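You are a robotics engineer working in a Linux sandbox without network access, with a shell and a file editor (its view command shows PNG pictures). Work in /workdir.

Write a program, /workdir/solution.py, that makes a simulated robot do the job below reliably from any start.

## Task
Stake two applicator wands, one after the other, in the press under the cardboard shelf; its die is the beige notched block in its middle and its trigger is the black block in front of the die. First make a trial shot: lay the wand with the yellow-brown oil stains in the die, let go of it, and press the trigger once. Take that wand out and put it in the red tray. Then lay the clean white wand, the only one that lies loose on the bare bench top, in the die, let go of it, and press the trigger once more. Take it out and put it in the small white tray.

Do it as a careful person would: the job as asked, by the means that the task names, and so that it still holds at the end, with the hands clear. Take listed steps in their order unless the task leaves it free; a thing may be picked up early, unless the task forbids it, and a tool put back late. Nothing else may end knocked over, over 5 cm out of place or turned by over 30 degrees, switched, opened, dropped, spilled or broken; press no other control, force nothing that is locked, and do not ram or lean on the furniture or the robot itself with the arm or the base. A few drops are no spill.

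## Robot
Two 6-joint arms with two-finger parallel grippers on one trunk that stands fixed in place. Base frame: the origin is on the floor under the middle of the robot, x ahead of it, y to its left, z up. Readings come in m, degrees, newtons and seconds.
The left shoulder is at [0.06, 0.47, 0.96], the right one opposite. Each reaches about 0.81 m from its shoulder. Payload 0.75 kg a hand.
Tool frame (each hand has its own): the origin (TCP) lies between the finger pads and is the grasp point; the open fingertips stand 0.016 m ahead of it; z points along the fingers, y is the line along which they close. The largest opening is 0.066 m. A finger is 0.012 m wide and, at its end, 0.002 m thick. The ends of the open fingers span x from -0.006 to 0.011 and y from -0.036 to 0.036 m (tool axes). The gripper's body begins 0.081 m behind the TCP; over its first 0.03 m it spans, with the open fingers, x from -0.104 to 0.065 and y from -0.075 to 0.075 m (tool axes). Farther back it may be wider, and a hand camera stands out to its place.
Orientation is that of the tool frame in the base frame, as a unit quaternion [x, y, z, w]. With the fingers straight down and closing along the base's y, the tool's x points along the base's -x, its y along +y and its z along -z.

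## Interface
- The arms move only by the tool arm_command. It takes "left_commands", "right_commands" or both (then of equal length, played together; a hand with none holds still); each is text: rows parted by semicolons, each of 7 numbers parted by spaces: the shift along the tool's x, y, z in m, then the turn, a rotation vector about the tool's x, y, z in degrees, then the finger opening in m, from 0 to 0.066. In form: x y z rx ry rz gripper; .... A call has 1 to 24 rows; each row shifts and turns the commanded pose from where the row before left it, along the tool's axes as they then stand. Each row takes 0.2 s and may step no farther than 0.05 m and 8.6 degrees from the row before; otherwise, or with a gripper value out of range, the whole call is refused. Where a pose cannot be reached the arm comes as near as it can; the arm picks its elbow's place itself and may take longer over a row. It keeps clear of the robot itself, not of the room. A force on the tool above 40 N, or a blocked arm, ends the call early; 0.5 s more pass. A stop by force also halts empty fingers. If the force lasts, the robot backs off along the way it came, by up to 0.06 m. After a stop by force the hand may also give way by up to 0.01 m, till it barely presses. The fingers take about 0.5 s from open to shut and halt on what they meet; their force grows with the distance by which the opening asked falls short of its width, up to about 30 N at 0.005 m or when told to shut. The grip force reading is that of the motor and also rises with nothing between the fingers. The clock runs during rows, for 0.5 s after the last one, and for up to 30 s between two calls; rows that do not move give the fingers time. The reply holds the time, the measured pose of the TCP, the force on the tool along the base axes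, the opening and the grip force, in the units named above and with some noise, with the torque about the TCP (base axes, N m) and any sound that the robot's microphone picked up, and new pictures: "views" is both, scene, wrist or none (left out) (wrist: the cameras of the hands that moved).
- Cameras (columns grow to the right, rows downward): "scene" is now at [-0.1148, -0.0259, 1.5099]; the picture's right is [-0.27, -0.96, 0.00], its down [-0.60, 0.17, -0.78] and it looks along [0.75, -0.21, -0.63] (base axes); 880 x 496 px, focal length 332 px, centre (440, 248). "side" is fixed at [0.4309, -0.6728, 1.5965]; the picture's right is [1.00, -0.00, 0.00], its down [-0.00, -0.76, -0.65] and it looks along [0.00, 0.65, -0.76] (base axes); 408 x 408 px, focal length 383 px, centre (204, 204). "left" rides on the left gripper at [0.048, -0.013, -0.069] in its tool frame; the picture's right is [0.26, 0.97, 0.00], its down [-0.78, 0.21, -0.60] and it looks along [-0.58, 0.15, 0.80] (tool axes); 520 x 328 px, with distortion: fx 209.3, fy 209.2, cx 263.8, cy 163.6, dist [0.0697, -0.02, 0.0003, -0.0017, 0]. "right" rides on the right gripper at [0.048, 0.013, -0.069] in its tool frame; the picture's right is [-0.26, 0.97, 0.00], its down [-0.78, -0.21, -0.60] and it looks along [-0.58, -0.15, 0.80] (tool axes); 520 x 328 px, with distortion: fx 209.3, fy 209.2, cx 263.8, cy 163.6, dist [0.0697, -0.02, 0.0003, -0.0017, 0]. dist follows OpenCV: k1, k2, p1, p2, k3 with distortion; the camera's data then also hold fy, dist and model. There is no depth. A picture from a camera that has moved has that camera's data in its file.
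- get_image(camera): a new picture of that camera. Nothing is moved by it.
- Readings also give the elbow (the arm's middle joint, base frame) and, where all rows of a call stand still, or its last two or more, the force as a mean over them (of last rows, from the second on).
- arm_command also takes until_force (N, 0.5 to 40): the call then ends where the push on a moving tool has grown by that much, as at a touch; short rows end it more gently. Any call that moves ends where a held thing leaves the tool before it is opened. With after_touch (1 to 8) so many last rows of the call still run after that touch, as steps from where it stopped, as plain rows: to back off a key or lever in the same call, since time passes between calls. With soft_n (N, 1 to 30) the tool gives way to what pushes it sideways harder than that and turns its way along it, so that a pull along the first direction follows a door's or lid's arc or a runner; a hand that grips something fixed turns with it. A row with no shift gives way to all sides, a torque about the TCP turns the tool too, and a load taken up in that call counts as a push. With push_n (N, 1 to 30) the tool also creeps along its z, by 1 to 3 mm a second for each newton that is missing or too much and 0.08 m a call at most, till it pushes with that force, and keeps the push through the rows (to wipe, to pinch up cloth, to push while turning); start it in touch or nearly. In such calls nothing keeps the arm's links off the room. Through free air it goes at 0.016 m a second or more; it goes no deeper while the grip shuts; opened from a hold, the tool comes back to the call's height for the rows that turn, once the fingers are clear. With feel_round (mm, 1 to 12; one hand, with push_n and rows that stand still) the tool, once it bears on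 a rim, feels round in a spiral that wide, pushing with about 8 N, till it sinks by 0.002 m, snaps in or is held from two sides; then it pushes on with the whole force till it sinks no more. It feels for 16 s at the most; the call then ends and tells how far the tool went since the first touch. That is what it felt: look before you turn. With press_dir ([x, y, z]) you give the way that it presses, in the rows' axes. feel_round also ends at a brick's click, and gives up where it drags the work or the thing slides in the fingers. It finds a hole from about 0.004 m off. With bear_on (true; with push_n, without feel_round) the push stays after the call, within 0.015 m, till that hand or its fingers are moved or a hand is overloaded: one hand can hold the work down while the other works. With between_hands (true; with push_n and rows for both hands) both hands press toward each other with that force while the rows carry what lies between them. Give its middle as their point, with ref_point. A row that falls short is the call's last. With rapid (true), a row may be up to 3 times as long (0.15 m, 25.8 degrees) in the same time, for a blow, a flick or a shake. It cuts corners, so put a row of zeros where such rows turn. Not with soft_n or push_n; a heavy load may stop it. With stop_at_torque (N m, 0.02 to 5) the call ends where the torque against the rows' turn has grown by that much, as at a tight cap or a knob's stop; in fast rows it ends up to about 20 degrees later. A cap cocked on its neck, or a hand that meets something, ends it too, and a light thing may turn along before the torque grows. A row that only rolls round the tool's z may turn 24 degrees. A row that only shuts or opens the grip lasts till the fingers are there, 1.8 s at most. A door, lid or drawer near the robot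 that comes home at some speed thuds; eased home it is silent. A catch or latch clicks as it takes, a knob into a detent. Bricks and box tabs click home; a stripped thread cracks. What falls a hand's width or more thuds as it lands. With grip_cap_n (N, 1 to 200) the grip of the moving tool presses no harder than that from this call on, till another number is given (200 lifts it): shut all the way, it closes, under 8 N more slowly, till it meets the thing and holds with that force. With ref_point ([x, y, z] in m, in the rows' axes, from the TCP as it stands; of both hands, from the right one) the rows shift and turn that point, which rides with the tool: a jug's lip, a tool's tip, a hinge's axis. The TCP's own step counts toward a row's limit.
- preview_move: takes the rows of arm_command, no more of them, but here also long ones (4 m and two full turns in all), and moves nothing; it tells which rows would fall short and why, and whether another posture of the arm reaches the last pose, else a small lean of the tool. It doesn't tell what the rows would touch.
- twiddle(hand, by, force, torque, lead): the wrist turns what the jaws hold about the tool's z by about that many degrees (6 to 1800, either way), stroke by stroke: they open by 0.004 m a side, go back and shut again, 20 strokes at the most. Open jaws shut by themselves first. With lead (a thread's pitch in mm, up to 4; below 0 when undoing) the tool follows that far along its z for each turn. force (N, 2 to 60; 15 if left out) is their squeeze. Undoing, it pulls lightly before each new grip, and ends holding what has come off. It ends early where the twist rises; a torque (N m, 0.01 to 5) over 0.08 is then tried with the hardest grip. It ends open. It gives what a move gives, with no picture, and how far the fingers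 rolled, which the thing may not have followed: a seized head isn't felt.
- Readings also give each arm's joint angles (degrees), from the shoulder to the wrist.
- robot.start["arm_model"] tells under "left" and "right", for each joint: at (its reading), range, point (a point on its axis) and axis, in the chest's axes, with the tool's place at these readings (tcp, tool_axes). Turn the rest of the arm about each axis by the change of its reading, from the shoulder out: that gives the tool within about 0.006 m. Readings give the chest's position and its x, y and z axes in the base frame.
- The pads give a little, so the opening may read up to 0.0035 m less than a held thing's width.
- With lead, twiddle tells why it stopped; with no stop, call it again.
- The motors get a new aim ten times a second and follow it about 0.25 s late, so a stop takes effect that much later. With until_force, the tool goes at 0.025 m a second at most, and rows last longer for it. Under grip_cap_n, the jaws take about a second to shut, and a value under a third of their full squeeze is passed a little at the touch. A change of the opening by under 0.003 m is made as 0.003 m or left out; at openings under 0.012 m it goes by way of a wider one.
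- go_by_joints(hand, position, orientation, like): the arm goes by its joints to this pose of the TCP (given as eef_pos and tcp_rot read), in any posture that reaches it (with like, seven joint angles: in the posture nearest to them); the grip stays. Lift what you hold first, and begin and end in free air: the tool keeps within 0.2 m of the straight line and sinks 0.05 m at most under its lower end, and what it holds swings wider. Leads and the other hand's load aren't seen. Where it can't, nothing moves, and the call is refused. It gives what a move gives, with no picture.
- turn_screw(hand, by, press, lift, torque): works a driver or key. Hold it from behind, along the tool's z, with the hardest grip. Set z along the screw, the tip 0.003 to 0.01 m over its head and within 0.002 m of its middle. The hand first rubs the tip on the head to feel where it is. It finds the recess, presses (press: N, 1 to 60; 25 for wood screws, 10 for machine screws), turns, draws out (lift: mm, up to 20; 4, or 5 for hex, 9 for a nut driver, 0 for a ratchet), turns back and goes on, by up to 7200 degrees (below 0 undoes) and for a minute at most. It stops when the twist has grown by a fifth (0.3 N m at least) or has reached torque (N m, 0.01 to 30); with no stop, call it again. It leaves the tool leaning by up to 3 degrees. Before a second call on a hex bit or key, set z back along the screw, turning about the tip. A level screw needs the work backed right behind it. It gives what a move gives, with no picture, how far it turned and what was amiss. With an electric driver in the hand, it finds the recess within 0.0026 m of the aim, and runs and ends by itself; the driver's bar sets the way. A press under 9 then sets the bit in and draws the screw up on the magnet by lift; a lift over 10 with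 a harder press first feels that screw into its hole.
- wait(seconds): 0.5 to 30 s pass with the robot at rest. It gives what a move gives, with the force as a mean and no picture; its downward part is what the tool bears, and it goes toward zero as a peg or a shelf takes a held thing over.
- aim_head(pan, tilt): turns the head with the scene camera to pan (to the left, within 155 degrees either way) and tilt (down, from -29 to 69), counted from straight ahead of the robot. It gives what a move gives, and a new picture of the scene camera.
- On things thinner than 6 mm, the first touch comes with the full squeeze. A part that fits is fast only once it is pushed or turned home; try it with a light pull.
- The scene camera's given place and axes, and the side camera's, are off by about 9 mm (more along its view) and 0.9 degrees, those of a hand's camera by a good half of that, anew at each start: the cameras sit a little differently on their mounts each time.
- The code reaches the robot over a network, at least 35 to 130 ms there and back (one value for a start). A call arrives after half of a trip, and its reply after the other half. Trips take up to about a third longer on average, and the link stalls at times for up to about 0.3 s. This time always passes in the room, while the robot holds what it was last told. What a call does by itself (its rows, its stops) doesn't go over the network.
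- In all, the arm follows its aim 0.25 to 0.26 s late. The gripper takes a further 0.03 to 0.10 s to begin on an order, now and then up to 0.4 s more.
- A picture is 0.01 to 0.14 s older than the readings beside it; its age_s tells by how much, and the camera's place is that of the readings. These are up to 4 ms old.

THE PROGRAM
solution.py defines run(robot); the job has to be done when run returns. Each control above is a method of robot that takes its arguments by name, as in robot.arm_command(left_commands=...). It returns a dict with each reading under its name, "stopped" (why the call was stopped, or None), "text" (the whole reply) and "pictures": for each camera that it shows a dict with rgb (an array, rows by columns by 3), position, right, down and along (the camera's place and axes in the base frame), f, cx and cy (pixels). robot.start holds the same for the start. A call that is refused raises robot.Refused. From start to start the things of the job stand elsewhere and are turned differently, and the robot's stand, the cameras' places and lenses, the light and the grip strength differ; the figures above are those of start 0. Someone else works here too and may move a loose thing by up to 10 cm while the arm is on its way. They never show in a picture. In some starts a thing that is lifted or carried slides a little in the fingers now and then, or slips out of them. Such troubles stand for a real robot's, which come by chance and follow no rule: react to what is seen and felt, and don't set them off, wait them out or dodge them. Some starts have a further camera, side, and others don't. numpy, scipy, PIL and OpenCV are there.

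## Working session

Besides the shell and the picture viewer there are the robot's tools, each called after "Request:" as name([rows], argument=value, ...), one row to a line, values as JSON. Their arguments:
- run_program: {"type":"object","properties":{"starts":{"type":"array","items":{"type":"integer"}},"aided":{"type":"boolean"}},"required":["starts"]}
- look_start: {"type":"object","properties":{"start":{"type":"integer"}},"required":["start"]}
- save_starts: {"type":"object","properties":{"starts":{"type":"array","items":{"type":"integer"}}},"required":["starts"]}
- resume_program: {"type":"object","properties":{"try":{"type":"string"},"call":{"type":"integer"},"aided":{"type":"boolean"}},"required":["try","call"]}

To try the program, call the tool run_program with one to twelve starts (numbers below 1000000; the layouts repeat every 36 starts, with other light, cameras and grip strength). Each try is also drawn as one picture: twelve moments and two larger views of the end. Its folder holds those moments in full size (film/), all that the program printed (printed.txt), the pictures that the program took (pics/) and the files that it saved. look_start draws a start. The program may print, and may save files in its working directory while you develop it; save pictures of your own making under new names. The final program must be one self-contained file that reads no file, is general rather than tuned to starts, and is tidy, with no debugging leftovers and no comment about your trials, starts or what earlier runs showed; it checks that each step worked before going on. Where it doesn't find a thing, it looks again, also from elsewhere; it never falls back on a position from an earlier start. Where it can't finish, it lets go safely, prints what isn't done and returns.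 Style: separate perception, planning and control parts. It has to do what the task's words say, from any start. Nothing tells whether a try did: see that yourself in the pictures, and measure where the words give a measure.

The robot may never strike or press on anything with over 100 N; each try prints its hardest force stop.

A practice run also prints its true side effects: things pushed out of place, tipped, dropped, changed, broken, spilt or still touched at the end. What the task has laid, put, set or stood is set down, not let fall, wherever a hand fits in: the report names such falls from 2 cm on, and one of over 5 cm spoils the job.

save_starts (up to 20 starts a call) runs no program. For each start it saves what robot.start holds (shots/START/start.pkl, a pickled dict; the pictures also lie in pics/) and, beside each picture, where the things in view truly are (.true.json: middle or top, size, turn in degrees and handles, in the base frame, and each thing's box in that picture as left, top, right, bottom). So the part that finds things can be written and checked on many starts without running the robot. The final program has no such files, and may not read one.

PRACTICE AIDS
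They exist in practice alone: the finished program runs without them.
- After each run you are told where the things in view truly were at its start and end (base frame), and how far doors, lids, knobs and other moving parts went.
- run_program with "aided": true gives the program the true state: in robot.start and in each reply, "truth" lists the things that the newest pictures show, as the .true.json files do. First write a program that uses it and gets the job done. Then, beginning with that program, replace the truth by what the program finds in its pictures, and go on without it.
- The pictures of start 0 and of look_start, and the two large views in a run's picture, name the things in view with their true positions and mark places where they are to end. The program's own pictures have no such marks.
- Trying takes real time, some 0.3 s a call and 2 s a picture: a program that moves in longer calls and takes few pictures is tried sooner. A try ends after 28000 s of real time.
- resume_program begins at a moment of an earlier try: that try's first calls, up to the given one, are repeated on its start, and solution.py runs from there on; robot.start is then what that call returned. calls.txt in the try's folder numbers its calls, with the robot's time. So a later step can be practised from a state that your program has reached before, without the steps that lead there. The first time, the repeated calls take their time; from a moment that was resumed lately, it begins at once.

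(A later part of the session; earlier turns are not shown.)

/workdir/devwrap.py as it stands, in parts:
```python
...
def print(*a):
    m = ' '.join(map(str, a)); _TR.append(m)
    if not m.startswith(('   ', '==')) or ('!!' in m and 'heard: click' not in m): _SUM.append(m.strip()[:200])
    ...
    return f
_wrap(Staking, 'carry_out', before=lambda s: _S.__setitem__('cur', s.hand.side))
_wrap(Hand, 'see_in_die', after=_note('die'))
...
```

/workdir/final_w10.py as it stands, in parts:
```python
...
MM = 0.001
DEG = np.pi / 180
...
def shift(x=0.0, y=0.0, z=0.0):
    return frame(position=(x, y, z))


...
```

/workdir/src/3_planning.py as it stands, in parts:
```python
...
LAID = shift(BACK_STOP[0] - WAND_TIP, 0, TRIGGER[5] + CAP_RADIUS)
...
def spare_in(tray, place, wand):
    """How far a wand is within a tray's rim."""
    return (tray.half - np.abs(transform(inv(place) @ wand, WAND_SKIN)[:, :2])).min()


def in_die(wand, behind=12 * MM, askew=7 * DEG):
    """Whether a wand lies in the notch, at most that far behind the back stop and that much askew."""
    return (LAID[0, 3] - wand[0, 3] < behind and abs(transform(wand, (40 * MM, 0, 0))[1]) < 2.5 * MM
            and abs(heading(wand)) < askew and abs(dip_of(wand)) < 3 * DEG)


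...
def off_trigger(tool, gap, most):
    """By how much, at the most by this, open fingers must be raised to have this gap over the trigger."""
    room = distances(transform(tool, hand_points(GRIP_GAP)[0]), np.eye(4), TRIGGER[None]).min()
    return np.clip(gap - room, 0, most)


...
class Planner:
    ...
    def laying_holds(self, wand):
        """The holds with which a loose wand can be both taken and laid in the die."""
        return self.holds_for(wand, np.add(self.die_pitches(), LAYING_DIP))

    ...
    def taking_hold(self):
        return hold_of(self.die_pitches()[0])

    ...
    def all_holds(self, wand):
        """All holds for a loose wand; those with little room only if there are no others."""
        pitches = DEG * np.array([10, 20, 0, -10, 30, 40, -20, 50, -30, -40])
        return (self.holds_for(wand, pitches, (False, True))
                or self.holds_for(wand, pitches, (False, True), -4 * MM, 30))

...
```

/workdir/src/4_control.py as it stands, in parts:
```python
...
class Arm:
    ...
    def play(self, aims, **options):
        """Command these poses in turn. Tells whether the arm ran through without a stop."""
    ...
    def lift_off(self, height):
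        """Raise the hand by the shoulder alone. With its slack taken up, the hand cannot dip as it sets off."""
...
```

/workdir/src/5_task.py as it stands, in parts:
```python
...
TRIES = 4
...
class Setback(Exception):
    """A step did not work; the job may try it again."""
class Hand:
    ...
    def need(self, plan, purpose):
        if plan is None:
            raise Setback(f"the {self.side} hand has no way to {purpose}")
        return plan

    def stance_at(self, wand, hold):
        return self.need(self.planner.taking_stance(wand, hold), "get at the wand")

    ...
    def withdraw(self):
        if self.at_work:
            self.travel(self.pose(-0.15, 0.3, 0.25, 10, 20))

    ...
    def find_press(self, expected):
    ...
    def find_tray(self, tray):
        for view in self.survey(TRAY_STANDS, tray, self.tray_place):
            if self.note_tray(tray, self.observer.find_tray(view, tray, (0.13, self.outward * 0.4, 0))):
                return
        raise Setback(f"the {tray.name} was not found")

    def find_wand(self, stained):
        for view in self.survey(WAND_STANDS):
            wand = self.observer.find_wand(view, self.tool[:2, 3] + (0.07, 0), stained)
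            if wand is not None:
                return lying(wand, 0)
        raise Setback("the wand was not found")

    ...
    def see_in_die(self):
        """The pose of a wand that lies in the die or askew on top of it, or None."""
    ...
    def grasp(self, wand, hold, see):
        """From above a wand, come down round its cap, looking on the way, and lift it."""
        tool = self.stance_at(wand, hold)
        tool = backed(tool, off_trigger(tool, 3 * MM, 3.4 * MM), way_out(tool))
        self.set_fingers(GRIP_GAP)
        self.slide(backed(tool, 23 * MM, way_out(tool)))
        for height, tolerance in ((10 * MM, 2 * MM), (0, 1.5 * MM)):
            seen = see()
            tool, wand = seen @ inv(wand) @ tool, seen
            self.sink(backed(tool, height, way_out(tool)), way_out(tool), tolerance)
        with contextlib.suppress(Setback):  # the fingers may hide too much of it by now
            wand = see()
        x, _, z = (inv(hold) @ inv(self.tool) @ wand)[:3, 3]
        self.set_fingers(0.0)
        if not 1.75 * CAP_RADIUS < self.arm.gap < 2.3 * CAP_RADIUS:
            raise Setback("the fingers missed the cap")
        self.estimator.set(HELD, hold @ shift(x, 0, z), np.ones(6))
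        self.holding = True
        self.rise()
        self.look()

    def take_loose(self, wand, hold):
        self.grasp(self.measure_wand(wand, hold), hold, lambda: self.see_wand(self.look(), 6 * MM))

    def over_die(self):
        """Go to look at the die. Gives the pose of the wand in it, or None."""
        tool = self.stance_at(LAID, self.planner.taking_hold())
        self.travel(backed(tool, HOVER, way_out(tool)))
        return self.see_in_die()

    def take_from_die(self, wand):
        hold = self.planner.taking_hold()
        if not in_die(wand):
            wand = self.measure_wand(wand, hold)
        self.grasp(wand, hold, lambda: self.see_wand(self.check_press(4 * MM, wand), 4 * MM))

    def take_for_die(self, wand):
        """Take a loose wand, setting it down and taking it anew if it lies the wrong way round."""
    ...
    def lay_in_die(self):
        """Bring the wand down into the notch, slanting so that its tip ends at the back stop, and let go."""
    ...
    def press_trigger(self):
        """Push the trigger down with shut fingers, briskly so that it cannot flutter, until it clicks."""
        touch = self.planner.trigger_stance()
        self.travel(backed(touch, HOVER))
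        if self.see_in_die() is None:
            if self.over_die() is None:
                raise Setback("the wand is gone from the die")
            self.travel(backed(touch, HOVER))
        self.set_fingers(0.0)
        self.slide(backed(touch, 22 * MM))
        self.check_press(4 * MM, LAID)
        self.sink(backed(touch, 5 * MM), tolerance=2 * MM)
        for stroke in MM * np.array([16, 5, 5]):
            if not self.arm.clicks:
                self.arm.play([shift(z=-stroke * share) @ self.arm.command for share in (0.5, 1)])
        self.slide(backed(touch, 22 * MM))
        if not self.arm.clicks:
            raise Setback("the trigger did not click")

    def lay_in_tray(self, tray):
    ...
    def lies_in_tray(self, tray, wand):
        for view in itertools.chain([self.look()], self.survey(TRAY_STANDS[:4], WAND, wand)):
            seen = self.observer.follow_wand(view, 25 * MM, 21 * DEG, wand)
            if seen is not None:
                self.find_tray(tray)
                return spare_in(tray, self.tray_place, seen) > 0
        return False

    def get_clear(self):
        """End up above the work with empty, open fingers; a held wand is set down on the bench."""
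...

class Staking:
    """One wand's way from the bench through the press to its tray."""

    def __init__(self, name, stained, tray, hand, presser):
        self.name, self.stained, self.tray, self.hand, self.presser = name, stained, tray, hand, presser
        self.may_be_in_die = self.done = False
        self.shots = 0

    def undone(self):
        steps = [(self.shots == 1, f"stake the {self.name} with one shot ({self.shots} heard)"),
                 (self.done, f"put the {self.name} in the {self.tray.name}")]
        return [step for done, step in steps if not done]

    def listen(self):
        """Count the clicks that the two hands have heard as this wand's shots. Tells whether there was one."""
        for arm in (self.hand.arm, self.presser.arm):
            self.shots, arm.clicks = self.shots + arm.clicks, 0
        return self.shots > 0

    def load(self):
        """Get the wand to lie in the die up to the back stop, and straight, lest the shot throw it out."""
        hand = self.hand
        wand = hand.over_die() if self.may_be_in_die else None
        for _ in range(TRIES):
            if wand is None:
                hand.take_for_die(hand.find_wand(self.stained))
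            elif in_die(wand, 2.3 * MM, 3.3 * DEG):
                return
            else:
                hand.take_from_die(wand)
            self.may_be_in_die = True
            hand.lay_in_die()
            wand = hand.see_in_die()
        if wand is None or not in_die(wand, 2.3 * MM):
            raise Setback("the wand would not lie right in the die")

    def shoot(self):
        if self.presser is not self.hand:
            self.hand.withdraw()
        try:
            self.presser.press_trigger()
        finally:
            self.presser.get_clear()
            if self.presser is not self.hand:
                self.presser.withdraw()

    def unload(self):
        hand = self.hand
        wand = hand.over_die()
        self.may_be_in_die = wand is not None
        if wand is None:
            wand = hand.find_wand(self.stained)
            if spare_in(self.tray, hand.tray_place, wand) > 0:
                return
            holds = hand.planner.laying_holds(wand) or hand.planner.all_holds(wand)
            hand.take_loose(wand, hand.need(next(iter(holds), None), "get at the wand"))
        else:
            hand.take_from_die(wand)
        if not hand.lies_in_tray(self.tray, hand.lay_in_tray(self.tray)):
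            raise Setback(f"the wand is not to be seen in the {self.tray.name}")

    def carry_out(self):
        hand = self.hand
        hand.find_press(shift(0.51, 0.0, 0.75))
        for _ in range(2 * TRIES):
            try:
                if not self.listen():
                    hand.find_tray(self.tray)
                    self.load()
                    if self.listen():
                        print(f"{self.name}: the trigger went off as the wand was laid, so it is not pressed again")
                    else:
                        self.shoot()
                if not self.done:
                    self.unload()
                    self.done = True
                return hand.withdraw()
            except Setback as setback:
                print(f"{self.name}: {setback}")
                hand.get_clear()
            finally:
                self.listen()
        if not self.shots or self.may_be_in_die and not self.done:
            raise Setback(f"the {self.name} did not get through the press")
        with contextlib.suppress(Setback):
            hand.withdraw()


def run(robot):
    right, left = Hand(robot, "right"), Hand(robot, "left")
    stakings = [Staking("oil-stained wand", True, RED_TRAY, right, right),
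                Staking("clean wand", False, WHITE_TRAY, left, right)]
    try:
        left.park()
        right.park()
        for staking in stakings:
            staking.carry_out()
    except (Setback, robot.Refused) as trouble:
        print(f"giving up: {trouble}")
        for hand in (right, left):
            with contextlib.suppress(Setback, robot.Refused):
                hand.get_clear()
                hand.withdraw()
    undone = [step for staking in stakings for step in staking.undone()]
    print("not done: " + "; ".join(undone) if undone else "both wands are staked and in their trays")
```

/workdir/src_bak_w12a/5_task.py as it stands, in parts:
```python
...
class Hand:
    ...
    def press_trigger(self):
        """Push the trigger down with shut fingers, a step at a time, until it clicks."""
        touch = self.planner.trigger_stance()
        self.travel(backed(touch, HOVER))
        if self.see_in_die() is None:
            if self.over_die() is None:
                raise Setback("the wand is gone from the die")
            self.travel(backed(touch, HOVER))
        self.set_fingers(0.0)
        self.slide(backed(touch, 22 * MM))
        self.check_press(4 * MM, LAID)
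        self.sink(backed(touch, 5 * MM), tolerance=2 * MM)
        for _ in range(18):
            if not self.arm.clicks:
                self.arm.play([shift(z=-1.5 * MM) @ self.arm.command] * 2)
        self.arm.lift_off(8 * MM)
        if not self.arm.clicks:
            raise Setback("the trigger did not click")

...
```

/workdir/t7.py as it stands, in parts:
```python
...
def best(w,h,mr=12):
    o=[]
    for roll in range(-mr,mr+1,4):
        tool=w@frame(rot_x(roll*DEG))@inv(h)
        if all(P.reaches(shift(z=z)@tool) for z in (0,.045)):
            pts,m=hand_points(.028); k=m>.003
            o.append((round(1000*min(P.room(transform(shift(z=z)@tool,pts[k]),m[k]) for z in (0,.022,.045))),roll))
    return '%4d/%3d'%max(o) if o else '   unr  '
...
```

```bash
cd /workdir && python - <<'E'
p='src/5_task.py'; s=open(p).read()
old=s[s.index("        for stroke in MM * np.array([16, 5, 5]):"):s.index("        if not self.arm.clicks:\n            raise Setback(\"the trigger did not click\")")]
new='''        for _ in range(18):
            if not self.arm.clicks:
                self.arm.play([shift(z=-1.5 * MM) @ self.arm.command] * 2)
        self.arm.lift_off(8 * MM)
'''
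s=s.replace(old,new).replace("Push the trigger down with shut fingers, briskly so that it cannot flutter, until it clicks.","Push the trigger down with shut fingers until it clicks; slowly, for the wand's cap sinks with it.")
s=s.replace("off_trigger(tool, 3 * MM, 3.4 * MM)","off_trigger(tool, 2.6 * MM, 2.9 * MM)")
s=s.replace('''    def over_die(self):
        """Go to look at the die. Gives the pose of the wand in it, or None."""
        tool = self.stance_at(LAID, self.planner.taking_hold())
''','''    def die_stance(self):
        return self.stance_at(LAID, self.planner.taking_hold())

    def over_die(self):
        """Go to look at the die. Gives the pose of the wand in it, or None."""
        tool = self.die_stance()
''')
old=s[s.index("class Staking:"):s.index("def run(robot):")]
new='''class Staking:
    """One wand's way from the bench through the press to its tray.

    The carrier is the hand on the wand's side. The presser works the trigger, and may be the same hand.
    """

    def __init__(self, name, stained, tray, carrier, presser):
        self.name, self.stained, self.tray = name, stained, tray
        self.carrier, self.presser = carrier, presser
        self.busy = self.fetcher = carrier  # the hands that worked last, and that last had the wand on the bench
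        self.may_be_in_die = self.done = False
        self.shots = 0

    @property
    def fitter(self):
        """The hand that reaches the die with the least roll, and so sets a wand straight best."""
        return min(self.carrier, self.presser, key=lambda hand: max(abs(hand.die_stance()[2, 1]), 0.15))

    def undone(self):
        steps = [(self.shots == 1, f"stake the {self.name} with one shot ({self.shots} heard)"),
                 (self.done, f"put the {self.name} in the {self.tray.name}")]
        return [step for done, step in steps if not done]

    def listen(self):
        """Count the clicks that the two hands have heard as this wand's shots. Tells whether there was one."""
        for arm in (self.carrier.arm, self.presser.arm):
            self.shots, arm.clicks = self.shots + arm.clicks, 0
        return self.shots > 0

    def turn_to(self, hand):
        """Have the other hand make way for this one."""
        if hand is not self.busy:
            self.busy.withdraw()
            self.busy = hand
        return hand

    def load(self):
        """Get the wand to lie in the die up to the back stop, and straight, lest the shot throw it out."""
        fitter = self.fitter
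        wand = self.turn_to(fitter).over_die() if self.may_be_in_die else None
        for _ in range(TRIES):
            if wand is None:
                self.turn_to(self.fetcher).take_for_die(self.fetcher.find_wand(self.stained))
            elif in_die(wand, 2.3 * MM, 3.3 * DEG):
                return
            else:
                fitter.take_from_die(wand)
            self.may_be_in_die = True
            self.busy.lay_in_die()
            wand = fitter.see_in_die() if self.busy is fitter else self.turn_to(fitter).over_die()
        if wand is None or not in_die(wand, 2.3 * MM):
            raise Setback("the wand would not lie right in the die")

    def shoot(self):
        self.turn_to(self.presser).press_trigger()
        self.presser.get_clear()

    def unload(self):
        hand = self.turn_to(self.carrier)
        wand = hand.over_die()
        self.may_be_in_die = wand is not None
        if self.fetcher is not hand and wand is None or self.fitter is not hand and wand is not None and not in_die(wand):
            self.load()
            wand = self.turn_to(hand).over_die()
        if wand is None:
            wand = hand.find_wand(self.stained)
            if spare_in(self.tray, hand.tray_place, wand) > 0:
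                return
            holds = hand.planner.laying_holds(wand) or hand.planner.all_holds(wand)
            hand.take_loose(wand, hand.need(next(iter(holds), None), "get at the wand"))
        else:
            hand.take_from_die(wand)
        self.fetcher = hand
        if not hand.lies_in_tray(self.tray, hand.lay_in_tray(self.tray)):
            raise Setback(f"the wand is not to be seen in the {self.tray.name}")

    def carry_out(self):
        self.carrier.find_press(shift(0.51, 0.0, 0.75))
        for _ in range(2 * TRIES):
            try:
                if not self.listen():
                    self.turn_to(self.carrier).find_tray(self.tray)
                    self.load()
                    if self.listen():
                        print(f"{self.name}: the trigger went off as the wand was laid, so it is not pressed again")
                    else:
                        self.shoot()
                if not self.done:
                    self.unload()
                    self.done = True
                return self.busy.withdraw()
            except Setback as setback:
                print(f"{self.name}: {setback}")
                if self.busy.holding:
                    self.fetcher = self.busy
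                self.busy.get_clear()
            finally:
                self.listen()
        if not self.shots or self.may_be_in_die and not self.done:
            raise Setback(f"the {self.name} did not get through the press")
        with contextlib.suppress(Setback):
            self.busy.withdraw()


'''
s=s.replace(old,new)
open(p,'w').write(s)
E
sed -i "s/_S.__setitem__('cur', s.hand.side)/_S.__setitem__('cur', s.carrier.side)/" devwrap.py; grep -n "s\.hand\b" devwrap.py; awk 'length>120{print FILENAME": "FNR": "length}' src/*
```

```text
src/5_task.py: 410: 122
```

```bash
cd /workdir; cat mk.sh; wc -l src/*; sed -n 330,520p src/5_task.py
```

```text
#!/bin/bash
cd /workdir; cat src/[1-5]_*.py > solution.py; [ "$1" = final ] || cat devwrap.py >> solution.py; [ -n "$2" ] && cat $2 >> solution.py; python3 -c "import solution" && python3 -m pyflakes solution.py 2>/dev/null; wc -l solution.py
  154 src/1_geometry.py
  543 src/2_perception.py
  329 src/3_planning.py
  107 src/4_control.py
  469 src/5_task.py
 1602 total
    def lies_in_tray(self, tray, wand):
        for view in itertools.chain([self.look()], self.survey(TRAY_STANDS[:4], WAND, wand)):
            seen = self.observer.follow_wand(view, 25 * MM, 21 * DEG, wand)
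            if seen is not None:
                self.find_tray(tray)
                return spare_in(tray, self.tray_place, seen) > 0
        return False

    def get_clear(self):
        """End up above the work with empty, open fingers; a held wand is set down on the bench."""
        if self.arm.opening < GRIP_GAP and self.arm.gap > 3 * MM and not self.holding:
            self.set_fingers(GRIP_GAP)
        if self.planner.hand_room(self.tool, WIDE_OPEN) < 15 * MM:
            self.rise()
        if self.holding:
            self.put_down(self.need(self.planner.set_down(self.tool, [self.hold]), "set the wand down")[1])
        self.set_fingers(WIDE_OPEN)


class Staking:
    """One wand's way from the bench through the press to its tray.

    The carrier is the hand on the wand's side. The presser works the trigger, and may be the same hand.
    """

    def __init__(self, name, stained, tray, carrier, presser):
        self.name, self.stained, self.tray = name, stained, tray
        self.carrier, self.presser = carrier, presser
        self.busy = self.fetcher = carrier  # the hands that worked last, and that last had the wand on the bench
        self.may_be_in_die = self.done = False
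        self.shots = 0

    @property
    def fitter(self):
        """The hand that reaches the die with the least roll, and so sets a wand straight best."""
        return min(self.carrier, self.presser, key=lambda hand: max(abs(hand.die_stance()[2, 1]), 0.15))

    def undone(self):
        steps = [(self.shots == 1, f"stake the {self.name} with one shot ({self.shots} heard)"),
                 (self.done, f"put the {self.name} in the {self.tray.name}")]
        return [step for done, step in steps if not done]

    def listen(self):
        """Count the clicks that the two hands have heard as this wand's shots. Tells whether there was one."""
        for arm in (self.carrier.arm, self.presser.arm):
            self.shots, arm.clicks = self.shots + arm.clicks, 0
        return self.shots > 0

    def turn_to(self, hand):
        """Have the other hand make way for this one."""
        if hand is not self.busy:
            self.busy.withdraw()
            self.busy = hand
        return hand

    def load(self):
        """Get the wand to lie in the die up to the back stop, and straight, lest the shot throw it out."""
        fitter = self.fitter
        wand = self.turn_to(fitter).over_die() if self.may_be_in_die else None
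        for _ in range(TRIES):
            if wand is None:
                self.turn_to(self.fetcher).take_for_die(self.fetcher.find_wand(self.stained))
            elif in_die(wand, 2.3 * MM, 3.3 * DEG):
                return
            else:
                fitter.take_from_die(wand)
            self.may_be_in_die = True
            self.busy.lay_in_die()
            wand = fitter.see_in_die() if self.busy is fitter else self.turn_to(fitter).over_die()
        if wand is None or not in_die(wand, 2.3 * MM):
            raise Setback("the wand would not lie right in the die")

    def shoot(self):
        self.turn_to(self.presser).press_trigger()
        self.presser.get_clear()

    def unload(self):
        hand = self.turn_to(self.carrier)
        wand = hand.over_die()
        self.may_be_in_die = wand is not None
        if self.fetcher is not hand and wand is None or self.fitter is not hand and wand is not None and not in_die(wand):
            self.load()
            wand = self.turn_to(hand).over_die()
        if wand is None:
            wand = hand.find_wand(self.stained)
            if spare_in(self.tray, hand.tray_place, wand) > 0:
                return
            holds = hand.planner.laying_holds(wand) or hand.planner.all_holds(wand)
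            hand.take_loose(wand, hand.need(next(iter(holds), None), "get at the wand"))
        else:
            hand.take_from_die(wand)
        self.fetcher = hand
        if not hand.lies_in_tray(self.tray, hand.lay_in_tray(self.tray)):
            raise Setback(f"the wand is not to be seen in the {self.tray.name}")

    def carry_out(self):
        self.carrier.find_press(shift(0.51, 0.0, 0.75))
        for _ in range(2 * TRIES):
            try:
                if not self.listen():
                    self.turn_to(self.carrier).find_tray(self.tray)
                    self.load()
                    if self.listen():
                        print(f"{self.name}: the trigger went off as the wand was laid, so it is not pressed again")
                    else:
                        self.shoot()
                if not self.done:
                    self.unload()
                    self.done = True
                return self.busy.withdraw()
            except Setback as setback:
                print(f"{self.name}: {setback}")
                if self.busy.holding:
                    self.fetcher = self.busy
                self.busy.get_clear()
            finally:
                self.listen()
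        if not self.shots or self.may_be_in_die and not self.done:
            raise Setback(f"the {self.name} did not get through the press")
        with contextlib.suppress(Setback):
            self.busy.withdraw()


def run(robot):
    right, left = Hand(robot, "right"), Hand(robot, "left")
    stakings = [Staking("oil-stained wand", True, RED_TRAY, right, right),
                Staking("clean wand", False, WHITE_TRAY, left, right)]
    try:
        left.park()
        right.park()
        for staking in stakings:
            staking.carry_out()
    except (Setback, robot.Refused) as trouble:
        print(f"giving up: {trouble}")
        for hand in (right, left):
            with contextlib.suppress(Setback, robot.Refused):
                hand.get_clear()
                hand.withdraw()
    undone = [step for staking in stakings for step in staking.undone()]
    print("not done: " + "; ".join(undone) if undone else "both wands are staked and in their trays")
```

```bash
cd /workdir; sed -n 1,330p src/5_task.py
```

```text
# ======================================================================================
# The job
# ======================================================================================
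TRIES = 4

# Stands for looking: x, distance outward, z, yaw, pitch and roll (degrees), as for the left hand.
PRESS_STANDS = [(0.43, 0.04, 0.96, 0, 38, -10), (0.46, 0.07, 0.97, 0, 40, -10),  # in the base frame
                (0.42, -0.02, 0.96, 0, 38, -20), (0.44, 0.12, 0.98, 0, 42, 0)]
TRAY_STANDS = [(0.04, 0.39, 0.20, 15, 38), (-0.02, 0.46, 0.22, 25, 38), (-0.03, 0.30, 0.22, 0, 38),
               (0.04, 0.44, 0.22, 40, 38), (-0.08, 0.39, 0.20, 15, 38), (0.02, 0.32, 0.24, 5, 45),
               (-0.09, 0.45, 0.20, 30, 38), (0.02, 0.42, 0.14, 15, 45)]
WAND_STANDS = [(-0.04, 0.31, 0.13, 5, 35), (-0.03, 0.38, 0.15, 15, 35), (-0.05, 0.25, 0.12, 0, 40),
               (0.03, 0.41, 0.17, 15, 38), (-0.06, 0.15, 0.13, 0, 35), (-0.06, 0.03, 0.13, 0, 35, -14)]


class Setback(Exception):
    """A step did not work; the job may try it again."""


class Hand:
    """One arm with its camera and its skills. Poses are in the station frame."""

    def __init__(self, robot, side):
        self.side = side
        self.arm = Arm(robot, side)
        self.estimator = Estimator(side, robot.start)
        self.observer = Observer(self.estimator)
        self.planner = Planner(self.estimator)
        self.outward = self.planner.outward
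        self.holding = False
        self.at_work = False
        self.view = self.tray_place = None

    @property
    def tool(self):
        return self.estimator.tool(self.arm.joints)

    @property
    def hold(self):
        return self.estimator.pose(HELD) if self.holding else None

    def pose(self, x, outward, z, yaw=0, pitch=35, roll=0):
        """A tool pose given for the left hand, and mirrored for the right one."""
        return frame(attitude(self.outward * yaw * DEG, pitch * DEG, self.outward * roll * DEG),
                     (x, self.outward * outward, z))

    def need(self, plan, purpose):
        if plan is None:
            raise Setback(f"the {self.side} hand has no way to {purpose}")
        return plan

    def stance_at(self, wand, hold):
        return self.need(self.planner.taking_stance(wand, hold), "get at the wand")

    # ---- moving ----
    def check_hold(self):
        if self.holding and self.arm.gap < 3 * MM:
            self.holding = False
            raise Setback("the wand slipped out of the fingers")

    def move(self, plan_path):
        """Follow a path. Friction alone can stop the arm, so it tries anew unless stopped twice at one place."""
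        stops = []
        while len(stops) < TRIES and (len(stops) < 2 or norm(stops[-1] - stops[-2]) > 5 * MM):
            ran_through = self.arm.follow([self.estimator.joints(pose) for pose in plan_path()])
            self.check_hold()
            if ran_through:
                return
            stops.append(self.tool[:3, 3])
        raise Setback(f"the {self.side} arm was stopped: {self.arm.reply['stopped'] or 'out of reach'}")

    def travel(self, goal):
        self.move(lambda: self.need(self.planner.route(self.tool, goal, self.arm.gap, self.hold), "pass"))

    def slide(self, goal):
        self.move(lambda: self.planner.segment(self.tool, goal, 10 * MM))

    def swing(self, goal):
        """Move high above the bench; the goal is in the base frame."""
        self.move(lambda: self.planner.segment(self.tool, inv(self.estimator.pose(STATION)) @ goal))

    def sink(self, goal, way=UP, tolerance=1.5 * MM):
        """Come down on a pose from this way in ever shorter steps, growing more lenient if it takes long."""
        if norm(step_of(inv(self.tool) @ goal)[3:]) > 5 * DEG:
            self.slide(backed(goal, max(self.tool[2, 3] - goal[2, 3], 15 * MM), way))
        for grace in MM * np.array([0, 0, 0, 0.3, 0.6, 0.9, 1.2]):
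            height = self.tool[2, 3] - goal[2, 3]
            due, low = backed(goal, height, way), height < MM + grace
            if low and norm(due[:2, 3] - self.tool[:2, 3]) < tolerance + grace:
                break
            aim = backed(goal, min(height, max(height - 2 * MM, 0) / 3), way)
            self.arm.creep(self.estimator.joints(due), self.estimator.joints(aim), braced=low)
            self.check_hold()
        miss = self.tool[:3, 3] - goal[:3, 3]
        if miss[2] > 4 * MM or norm(miss[:2]) > 3 * tolerance + 2 * MM:
            raise Setback(f"the {self.side} hand did not get to its place")

    def rise(self, way=None):
        if way is None:
            way = UP if self.holding else way_out(self.tool)
        goal = backed(self.tool, HOVER, way)
        self.arm.lift_off(1.5 * MM)
        self.slide(goal)

    def set_fingers(self, opening):
        for _ in range(TRIES):
            if self.arm.set_fingers(opening):
                break
        self.check_hold()

    def park(self):
        self.swing(frame(attitude(self.outward * np.pi), (0.30, self.outward * 0.40, 1.08)))

    def withdraw(self):
        if self.at_work:
            self.travel(self.pose(-0.15, 0.3, 0.25, 10, 20))

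    # ---- looking ----
    def look(self, takes=8):
        self.view = self.arm.picture(takes)
        self.check_hold()
        self.observer.take_in(self.view, self.holding)
        return self.view

    def survey(self, stands, shape=None, place=None):
        """Pictures from those of the stands that are free, first those that show this shape best."""
        goals = [self.pose(*stand) for stand in stands]
        if place is not None:
            mount = self.estimator.pose(MOUNT)
            goals.sort(key=lambda goal: -self.view.share(shape, inv(goal @ mount) @ place))
        for goal in goals:
            if self.planner.reaches(goal) and self.planner.hand_room(goal, self.arm.gap) > 10 * MM:
                self.travel(goal)
                yield self.look()

    def find_press(self, expected):
        self.swing(self.pose(0.38, 0.22, 1.0, 0, 25))
        for stand in PRESS_STANDS:
            self.swing(self.pose(*stand))
            view, unknowing = self.look(), self.estimator.snapshot()
            if self.observer.find_press(view, expected):
                seen = [self.view_die(*stand) for stand in ((-0.04, 0.0, 0.125), (-0.03, 0.05, 0.105))]
                if any(seen):
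                    self.at_work = True
                    return
            self.estimator.keep(unknowing)
        raise Setback(f"the {self.side} hand's camera did not find the press")

    def view_die(self, *stand):
        self.travel(self.planner.easiest(self.pose(*stand, 0, 35, -roll) for roll in range(6, 40, 4)))
        return self.observer.follow_press(self.look(), 12 * MM)

    def check_press(self, span, wand=None):
        view = self.look(takes=1)
        if not self.observer.follow_press(view, span, wand):
            raise Setback("the press is not to be seen where it was")
        return view

    def note_tray(self, tray, place):
        """Keep clear of the tray from now on, if it was seen. Tells whether it was."""
        if place is not None:
            self.tray_place = place
            self.planner.obstacles["tray"] = (place, tray_boxes(tray))
        return place is not None

    def find_tray(self, tray):
        for view in self.survey(TRAY_STANDS, tray, self.tray_place):
            if self.note_tray(tray, self.observer.find_tray(view, tray, (0.13, self.outward * 0.4, 0))):
                return
        raise Setback(f"the {tray.name} was not found")

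    def find_wand(self, stained):
        for view in self.survey(WAND_STANDS):
            wand = self.observer.find_wand(view, self.tool[:2, 3] + (0.07, 0), stained)
            if wand is not None:
                return lying(wand, 0)
        raise Setback("the wand was not found")

    def see_wand(self, view, span):
        wand = self.observer.follow_wand(view, span, 3 * DEG, shapes=(WAND, NEAR_WAND))
        if wand is None:
            raise Setback("the wand is not where it was")
        return wand

    def see_in_die(self):
        """The pose of a wand that lies in the die or askew on top of it, or None."""
        view = self.check_press(10 * MM, LAID)
        self.estimator.set(LYING, LAID, (4, 3, 0.3, 0.1, 0.3, 4))
        wand = self.observer.follow_wand(view, 12 * MM, 6 * DEG)
        if wand is not None and in_die(wand):
            return level(wand)
        return self.observer.follow_wand(view, 20 * MM, 30 * DEG, lying(LAID, -8 * DEG), 0.6)

    def measure_wand(self, wand, hold):
        """A loose wand's pose. Only pictures from two sides tell how it dips, and so how far off it is."""
        planes = []
        for stand in self.planner.side_stands(wand, self.stance_at(wand, hold)):
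            self.travel(stand)
            sighting = self.observer.sight_wand(self.look(), wand)
            if sighting is None:
                raise Setback("the wand is not where it was")
            wand = sighting[0]
            planes.append(sighting[1] / norm(sighting[1]))
        axis = np.cross(*planes)
        dip = -np.arctan(axis[2] / (axis @ level(wand)[:3, 0])) if norm(axis) > 0.1 else 0.0
        if dip > -4 * DEG:
            dip = WAND_LEAN * (dip > 0.4 * WAND_LEAN)
        self.estimator.set(LYING, lying(wand, dip), (6, 6, 0.3, 0.1, 0.2, 3))
        return self.see_wand(self.view, 10 * MM)

    # ---- handling ----
    def grasp(self, wand, hold, see):
        """From above a wand, come down round its cap, looking on the way, and lift it."""
        tool = self.stance_at(wand, hold)
        tool = backed(tool, off_trigger(tool, 2.6 * MM, 2.9 * MM), way_out(tool))
        self.set_fingers(GRIP_GAP)
        self.slide(backed(tool, 23 * MM, way_out(tool)))
        for height, tolerance in ((10 * MM, 2 * MM), (0, 1.5 * MM)):
            seen = see()
            tool, wand = seen @ inv(wand) @ tool, seen
            self.sink(backed(tool, height, way_out(tool)), way_out(tool), tolerance)
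        with contextlib.suppress(Setback):  # the fingers may hide too much of it by now
            wand = see()
        x, _, z = (inv(hold) @ inv(self.tool) @ wand)[:3, 3]
        self.set_fingers(0.0)
        if not 1.75 * CAP_RADIUS < self.arm.gap < 2.3 * CAP_RADIUS:
            raise Setback("the fingers missed the cap")
        self.estimator.set(HELD, hold @ shift(x, 0, z), np.ones(6))
        self.holding = True
        self.rise()
        self.look()

    def take_loose(self, wand, hold):
        self.grasp(self.measure_wand(wand, hold), hold, lambda: self.see_wand(self.look(), 6 * MM))

    def die_stance(self):
        return self.stance_at(LAID, self.planner.taking_hold())

    def over_die(self):
        """Go to look at the die. Gives the pose of the wand in it, or None."""
        tool = self.die_stance()
        self.travel(backed(tool, HOVER, way_out(tool)))
        return self.see_in_die()

    def take_from_die(self, wand):
        hold = self.planner.taking_hold()
        if not in_die(wand):
            wand = self.measure_wand(wand, hold)
        self.grasp(wand, hold, lambda: self.see_wand(self.check_press(4 * MM, wand), 4 * MM))

    def take_for_die(self, wand):
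        """Take a loose wand, setting it down and taking it anew if it lies the wrong way round."""
        for _ in range(TRIES):
            holds = self.planner.laying_holds(wand)
            if holds:
                return self.take_loose(wand, holds[0])
            hold, spot = self.need(self.planner.set_down(wand, self.planner.all_holds(wand)), "turn the wand")
            self.take_loose(wand, hold)
            wand = self.put_down(spot)
        raise Setback("the wand would not lie the right way round")

    def release(self, way=None):
        self.holding = False
        self.set_fingers(GUIDING_GAP)
        self.set_fingers(GRIP_GAP)
        if self.arm.gap < GRIP_GAP - 4 * MM:
            self.set_fingers(GRIP_GAP)
        self.rise(way)
        self.set_fingers(WIDE_OPEN)

    def lower(self, tool, way_in, way_off):
        """From above, set the held wand down with the tool at this pose. Gives where it should lie."""
        self.slide(backed(tool, 15 * MM, way_in))
        self.sink(tool, way_in, 3 * MM)
        wand = self.tool @ self.hold
        self.release(way_off)
        return lying(wand, 0)

    def put_down(self, spot):
        tool = self.need(self.planner.stance(spot, self.hold, -2 * MM), "set the wand down")
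        self.travel(backed(tool, HOVER))
        return self.lower(tool, UP, way_out(tool))

    def lay_in_die(self):
        """Bring the wand down into the notch, slanting so that its tip ends at the back stop, and let go."""
        def stance(height):
            return backed(self.need(self.planner.laying_stance(self.hold), "reach the die"), height, slant)

        slant = np.array([-0.25, 0.0, 1.0])
        self.travel(stance(HOVER))
        self.check_press(10 * MM)
        self.slide(stance(22 * MM))
        for height, tolerance in ((10 * MM, 1.5 * MM), (0, 1.2 * MM), (0, 1.2 * MM)):
            self.check_press(4 * MM)
            self.sink(stance(height), slant, tolerance)
        self.release()

    def press_trigger(self):
        """Push the trigger down with shut fingers until it clicks; slowly, for the wand's cap sinks with it."""
        touch = self.planner.trigger_stance()
        self.travel(backed(touch, HOVER))
        if self.see_in_die() is None:
            if self.over_die() is None:
                raise Setback("the wand is gone from the die")
            self.travel(backed(touch, HOVER))
        self.set_fingers(0.0)
        self.slide(backed(touch, 22 * MM))
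        self.check_press(4 * MM, LAID)
        self.sink(backed(touch, 5 * MM), tolerance=2 * MM)
        for _ in range(18):
            if not self.arm.clicks:
                self.arm.play([shift(z=-1.5 * MM) @ self.arm.command] * 2)
        self.arm.lift_off(8 * MM)
        if not self.arm.clicks:
            raise Setback("the trigger did not click")

    def lay_in_tray(self, tray):
        for _ in range(TRIES):
            self.find_tray(tray)
            place = self.tray_place
            tool = self.need(self.planner.tray_stance(tray, place, self.hold), f"get into the {tray.name}")
            way = way_back(tool)
            self.travel(backed(tool, HOVER, way))
            if self.note_tray(tray, self.observer.follow_tray(self.look(), tray, place)):
                return self.lower(shift(*self.tray_place[:3, 3] - place[:3, 3]) @ tool, way, way)
        raise Setback(f"the {tray.name} did not stay in its place")

    def lies_in_tray(self, tray, wand):
```

```bash
cd /workdir; diff <(sed -n '/^class Staking/,$p' final_w10.py) <(sed -n '/^class Staking/,$p' src/5_task.py); cat devwrap.py
```

```text
2c2
<     """One wand's way from the bench through the press to its tray."""
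---
>     """One wand's way from the bench through the press to its tray.
4,5c4,10
<     def __init__(self, name, stained, tray, hand, presser):
<         self.name, self.stained, self.tray, self.hand, self.presser = name, stained, tray, hand, presser
---
>     The carrier is the hand on the wand's side. The presser works the trigger, and may be the same hand.
>     """
> 
>     def __init__(self, name, stained, tray, carrier, presser):
>         self.name, self.stained, self.tray = name, stained, tray
>         self.carrier, self.presser = carrier, presser
>         self.busy = self.fetcher = carrier  # the hands that worked last, and that last had the wand on the bench
8a14,18
>     @property
>     def fitter(self):
>         """The hand that reaches the die with the least roll, and so sets a wand straight best."""
>         return min(self.carrier, self.presser, key=lambda hand: max(abs(hand.die_stance()[2, 1]), 0.15))
> 
16c26
<         for arm in (self.hand.arm, self.presser.arm):
---
>         for arm in (self.carrier.arm, self.presser.arm):
19a30,36
>     def turn_to(self, hand):
>         """Have the other hand make way for this one."""
>         if hand is not self.busy:
>             self.busy.withdraw()
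>             self.busy = hand
>         return hand
> 
21,23c38,40
<         """Get the wand to lie in the die, right up to the back stop, where the pins meet its stem."""
<         hand = self.hand
<         wand = hand.over_die() if self.may_be_in_die else None
---
>         """Get the wand to lie in the die up to the back stop, and straight, lest the shot throw it out."""
>         fitter = self.fitter
>         wand = self.turn_to(fitter).over_die() if self.may_be_in_die else None
26,27c43,44
<                 hand.take_for_die(hand.find_wand(self.stained))
<             elif in_die(wand, 2.3 * MM):
---
>                 self.turn_to(self.fetcher).take_for_die(self.fetcher.find_wand(self.stained))
>             elif in_die(wand, 2.3 * MM, 3.3 * DEG):
30c47
<                 hand.take_from_die(wand)
---
>                 fitter.take_from_die(wand)
32,33c49,50
<             hand.lay_in_die()
<             wand = hand.see_in_die()
---
>             self.busy.lay_in_die()
>             wand = fitter.see_in_die() if self.busy is fitter else self.turn_to(fitter).over_die()
38,45c55,56
<         if self.presser is not self.hand:
<             self.hand.withdraw()
<         try:
<             self.presser.press_trigger()
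<         finally:
<             self.presser.get_clear()
<             if self.presser is not self.hand:
<                 self.presser.withdraw()
---
>         self.turn_to(self.presser).press_trigger()
>         self.presser.get_clear()
48c59
<         hand = self.hand
---
>         hand = self.turn_to(self.carrier)
50a62,64
>         if self.fetcher is not hand and wand is None or self.fitter is not hand and wand is not None and not in_die(wand):
>             self.load()
>             wand = self.turn_to(hand).over_die()
58a73
>         self.fetcher = hand
63,64c78
<         hand = self.hand
<         hand.find_press(shift(0.51, 0.0, 0.75))
---
>         self.carrier.find_press(shift(0.51, 0.0, 0.75))
68c82
<                     hand.find_tray(self.tray)
---
>                     self.turn_to(self.carrier).find_tray(self.tray)
77c91
<                 return hand.withdraw()
---
>                 return self.busy.withdraw()
80c94,96
<                 hand.get_clear()
---
>                 if self.busy.holding:
>                     self.fetcher = self.busy
>                 self.busy.get_clear()
86c102
<             hand.withdraw()
---
>             self.busy.withdraw()


# ---------------- development wrapper (not part of the final program) ----------------
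import pickle as _pk, traceback as _tb, time as _time
np.set_printoptions(precision=1, suppress=True, linewidth=200)
import builtins as _b
_TR = []; _SUM = []
def print(*a):
    m = ' '.join(map(str, a)); _TR.append(m)
    if not m.startswith(('   ', '==')) or ('!!' in m and 'heard: click' not in m): _SUM.append(m.strip()[:200])
_LOG = []; _S = dict(n=0, truth={}, org=None, q=0, hands={})
def _ypr(T):
    a = Rotation.from_matrix(T[:3, :3] @ np.diag([1., -1, -1])).as_euler('ZXY', degrees=True)
    return '(%s y%.0f p%.0f r%.0f)' % (T[:3, 3] * 1000, a[0], -a[2], a[1])
def _wp(T): return '(%s h%.1f d%.1f)' % (T[:3, 3] * 1000, heading(T) / DEG, -np.arcsin(T[2, 0]) / DEG)
def _truth(r):
    for t in r.get('truth', []) or []: _S['truth'][t['name']] = dict(t, n=_S['n'])
    if _S['org'] is None and 'middle press die' in _S['truth']: _S['org'] = np.array(_S['truth']['middle press die']['top']) - [0, 0, .037]
def _tw(side):
    t = _S['truth'].get(_S.get('wand') or ('oil-stained wand' if side == 'right' else 'applicator wand'))
    if t is None or _S['org'] is None or t['n'] != _S['n']: return None
    return np.array(t['centre']) - _S['org'], t.get('yaw', 0) - 90, t.get('tilt')
class _Proxy:
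    def __init__(s, robot): s._r = robot; s.start = robot.start; s.Refused = robot.Refused; _truth(robot.start)
    def __getattr__(s, name):
        f = getattr(s._r, name)
        def g(**k):
            r = f(**k); _S['n'] += 1; _truth(r); _LOG.append(dict(n=_S['n'], name=name, args=k, r=r))
            extra = [l for l in r['text'].split('\n') if not l.startswith(('time', 'left', 'right', 'chest', 'head', 'stops so far'))] if name != 'get_image' else []
            if 'click' in r['text']: _SUM.append('CLICK#%d' % _S['n'])
            if r.get('stopped') or extra: print('   #%d !! %s %s' % (_S['n'], r.get('stopped'), ' | '.join(extra)[:300]))
            return r
        return g
def _wrap(cls, name, after=None, before=None):
    f = getattr(cls, name)
    def g(self, *a, **k):
        if before: before(self, *a, **k)
        out = f(self, *a, **k)
        if after: after(self, out, *a, **k)
        return out
    setattr(cls, name, g)
_wrap(Hand, '__init__', after=lambda s, o, robot, side: _S['hands'].__setitem__(side, s))
for _n in ('find_press', 'find_tray', 'find_wand', 'take_loose', 'take_from_die', 'put_down', 'release', 'lay_in_die', 'press_trigger', 'lay_in_tray', 'lies_in_tray', 'over_die', 'get_clear'):
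    if hasattr(Hand, _n): _wrap(Hand, _n, before=lambda s, *a, _n=_n, **k: print('== %s %s #%d' % (s.side, _n, _S['n'])))
def _after_match(o, fit, view, shape, block, *a, **k):
    e = o.estimator; s = _S['hands'][e.side]; was = e.snapshot(); e.keep(fit)
    _LOG.append(dict(n=_S['n'], name='track', side=s.side, block=block, shape=getattr(shape, 'name', type(shape).__name__), fit=tuple(fit), before=tuple(was), ok=True, q=fit.quality, holding=s.holding, obstacles=dict(s.planner.obstacles)))
    m = '   #%d %s q%.2f' % (_S['n'], {MOUNT.start: 'fing', STATION.start: 'press', LYING.start: 'lying' if shape is WAND else 'lyingN' if shape is NEAR_WAND else 'tray', HELD.start: 'held'}[block.start], fit.quality)
    if isinstance(shape, WandShape):
        W = e.pose(LYING) if block == LYING else s.tool @ e.pose(HELD)
        m += ' ' + _wp(W)
        t = _tw(_S.get('cur') or s.side)
        if t: m += ' true %s err %s tilt %s' % ((t[0] * 1000).round().astype(int), (transform(W, [.0165, 0, 0]) - t[0]) * 1000, t[2])
        m += ' intool %s' % (transform(inv(s.tool) @ W, [0, 0, 0]) * 1000)
    elif block == LYING: m += ' ' + _wp(e.pose(LYING))
    elif block == STATION: m += ' tool ' + _ypr(s.tool)
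    e.keep(was)
    if block == MOUNT and fit.quality > .7: return
    print(m)
_wrap(Observer, 'match', after=_after_match)
_wrap(Observer, 'follow_held', before=lambda o, v: _S.__setitem__('h0', o.estimator.pose(HELD)), after=lambda o, _, v: (lambda d: (abs(d[4]) > .06 or abs(d[0]) > .004) and print('SLID#%d x%.0f d%.0f' % (_S['n'], d[0] * 1000, d[4] / DEG)))(step_of(inv(_S['h0']) @ o.estimator.pose(HELD))))
_wrap(Observer, 'find_press', after=lambda o, ok, *a: print('   #%d wide press %s' % (_S['n'], ok)))
_wrap(Observer, 'looks_like', after=lambda o, ok, v, st: print('   looks_like %s %s' % (st, ok)))
for _n in ('sink', 'slide', 'travel'):
    _wrap(Hand, _n, before=lambda s, *a, **k: _S.__setitem__('n0', _S['n']), after=lambda s, o, goal, *a, _n=_n, **k: print('   #%d %s(%d) %s err %s rot %.1f e%.0f' % (_S['n'], _n, _S['n'] - _S['n0'], _ypr(goal), (s.tool[:3, 3] - goal[:3, 3]) * 1000, norm(step_of(inv(goal) @ s.tool)[3:]) / DEG, s.arm.joints[2] / DEG)))
_wrap(Hand, 'set_fingers', after=lambda s, o, w: w == 0 and s.arm.gap > .004 and print('   #%d fingers -> %.1f force %s' % (_S['n'], s.arm.gap * 1000, s.arm.reply[s.side + '_grip_force'])))
def _note(tag):
    def f(s, o, *a, **k):
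        side = _S.get('cur') or s.side
        t = _S['truth'].get('oil-stained wand' if side == 'right' else 'applicator wand')
        if t and _S['org'] is not None: _SUM.append('%s#%d %s t%s%s' % (tag, _S['n'], ((np.array(t['centre']) - _S['org']) * 1000).round().astype(int), t.get('tilt'), '' if t['n'] == _S['n'] else '(old)'))
        else: _SUM.append('%s#%d' % (tag, _S['n']))
    return f
_wrap(Staking, 'carry_out', before=lambda s: _S.__setitem__('cur', s.carrier.side))
_wrap(Hand, 'see_in_die', after=_note('die'))
_wrap(Hand, 'lies_in_tray', after=_note('tray'))
def _cb(a, due, goal, braced=False):
    h = _S['hands'][a.side]; _S['cr'] = (h.tool[:3, 3], h.estimator.tool(goal)[:3, 3], braced)
def _ca(a, o, *r, **k):
    p, g, b = _S['cr']; n = _S['hands'][a.side].tool[:3, 3]; print('   #%d creep%s ask %s got %s' % (_S['n'], 'B' * int(b), (g - p) * 1000, (n - p) * 1000))
_wrap(Arm, 'creep', before=_cb, after=_ca)
_wrap(Arm, 'lift_off', before=lambda a, h, **k: _S.__setitem__('lo', (_S['hands'][a.side].tool[:3, 3], _S['n'])), after=lambda a, o, h, **k: print('   #%d lift_off(%d) got %s e%.0f' % (_S['n'], _S['n'] - _S['lo'][1], (_S['hands'][a.side].tool[:3, 3] - _S['lo'][0]) * 1000, a.joints[2] / DEG)))
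_run = run
def run(robot):
    _LOG.append(dict(n=0, name='start', r=robot.start)); t0 = _time.process_time()
    try: _run(_Proxy(robot))
    except Exception: print(_tb.format_exc()[-900:])
    _pk.dump(_LOG, open('log.pkl', 'wb')); print('calls', _S['n'], 'cpu %.0f' % (_time.process_time() - t0))
    open('trace.txt', 'w').write('\n'.join(_TR) + '\n'); _b.print(' | '.join(_SUM))
```

```bash
cd /workdir; python3 - <<'E'
p='src/5_task.py'; s=open(p).read()
old="""        if self.fetcher is not hand and wand is None or self.fitter is not hand and wand is not None and not in_die(wand):
            self.load()
"""
new="""        handiest = self.fetcher if wand is None else hand if in_die(wand) else self.fitter
        if handiest is not hand:  # the other hand gets at the wand better, and passes it on by way of the die
            self.load()
"""
assert old in s
open(p,'w').write(s.replace(old,new))
E
awk 'length>118{print FILENAME": "FNR": "length}' src/*.py; ./mk.sh; cat t84.py | head -60
```

```text
src/3_planning.py: 190: 119
1692 solution.py
from dv import *
import re
for pat in sys.argv[1:]:
  for name,L,org,T in logs(pat):
    E={e['n']:e for e in L if 'r' in e}; sec=None; print(name,'intool y z | gap | dz per call from closing | trig per call')
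    for i,l in enumerate(T):
        if l.startswith('=='): sec=l
        m=re.match(r'\s+#(\d+) fingers -> ([\d.]+)',l)
        if m and 'take_from_die' in sec:
            n=int(m.group(1))-1; s=sec.split()[1]
            Z=lambda k:E[k]['r'][s+'_eef_pos'][2]*1000
            tg=lambda k:(tr(E[k]['r'],'middle press trigger') or {'now':np.nan})['now']*1000
            it=[x for x in T[i-3:i] if 'intool' in x]; it=np.array(re.search(r'intool \[(.*?)\]',it[-1]).group(1).split(),float) if it else np.full(3,np.nan)
            print(' %s %d %4.1f %4.1f | %.1f %s |'%(s[0],n,it[1],it[2],E[n]['r'][s+'_opening']*1000,m.group(2)),*['%4.1f'%(Z(k)-Z(k-1)) for k in range(n,n+4)],'|',*['%.1f'%abs(tg(k)) for k in range(n,n+4)],'| yaw',*[(tr(E[k]['r'],'applicator wand' if s=='left' else 'oil-stained wand') or {'yaw':0})['yaw']%180-90 for k in (n-1,n+1,n+2)],'CLICK'*any('click' in E[k]['r']['text'] for k in range(n,n+5)))

    secs=[(l.split()[2],int(l.split('#')[1])) for l in T if l.startswith('==')]
    for (a,n0),(b,n1) in zip(secs,secs[1:]):
        if a=='press_trigger':
            v=[(tr(E[k]['r'],'middle press trigger') or {'now':np.nan})['now']*1000 for k in range(n0,n1+1)]; c=['click' in E[k]['r']['text'] for k in range(n0,n1+1)]
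            w=lambda k:(lambda t:t and '%s y%.0f t%s'%(((np.array(t['centre'])-org)*1000).round().astype(int),t['yaw']%180-90,t['tilt']))(tr(E[k]['r'],'oil-stained wand') if n0<350 else tr(E[k]['r'],'applicator wand'))
            print('  press',n0,' '.join('%.1f%s(Fz%.0f)'%(x,'C'*cc,E[k]['r']['right_contact_force'][2]) for k,x,cc in zip(range(n0,n1+1),v,c) if x>.15 or cc),'|',w(n0+3),'->',w(n1))
```

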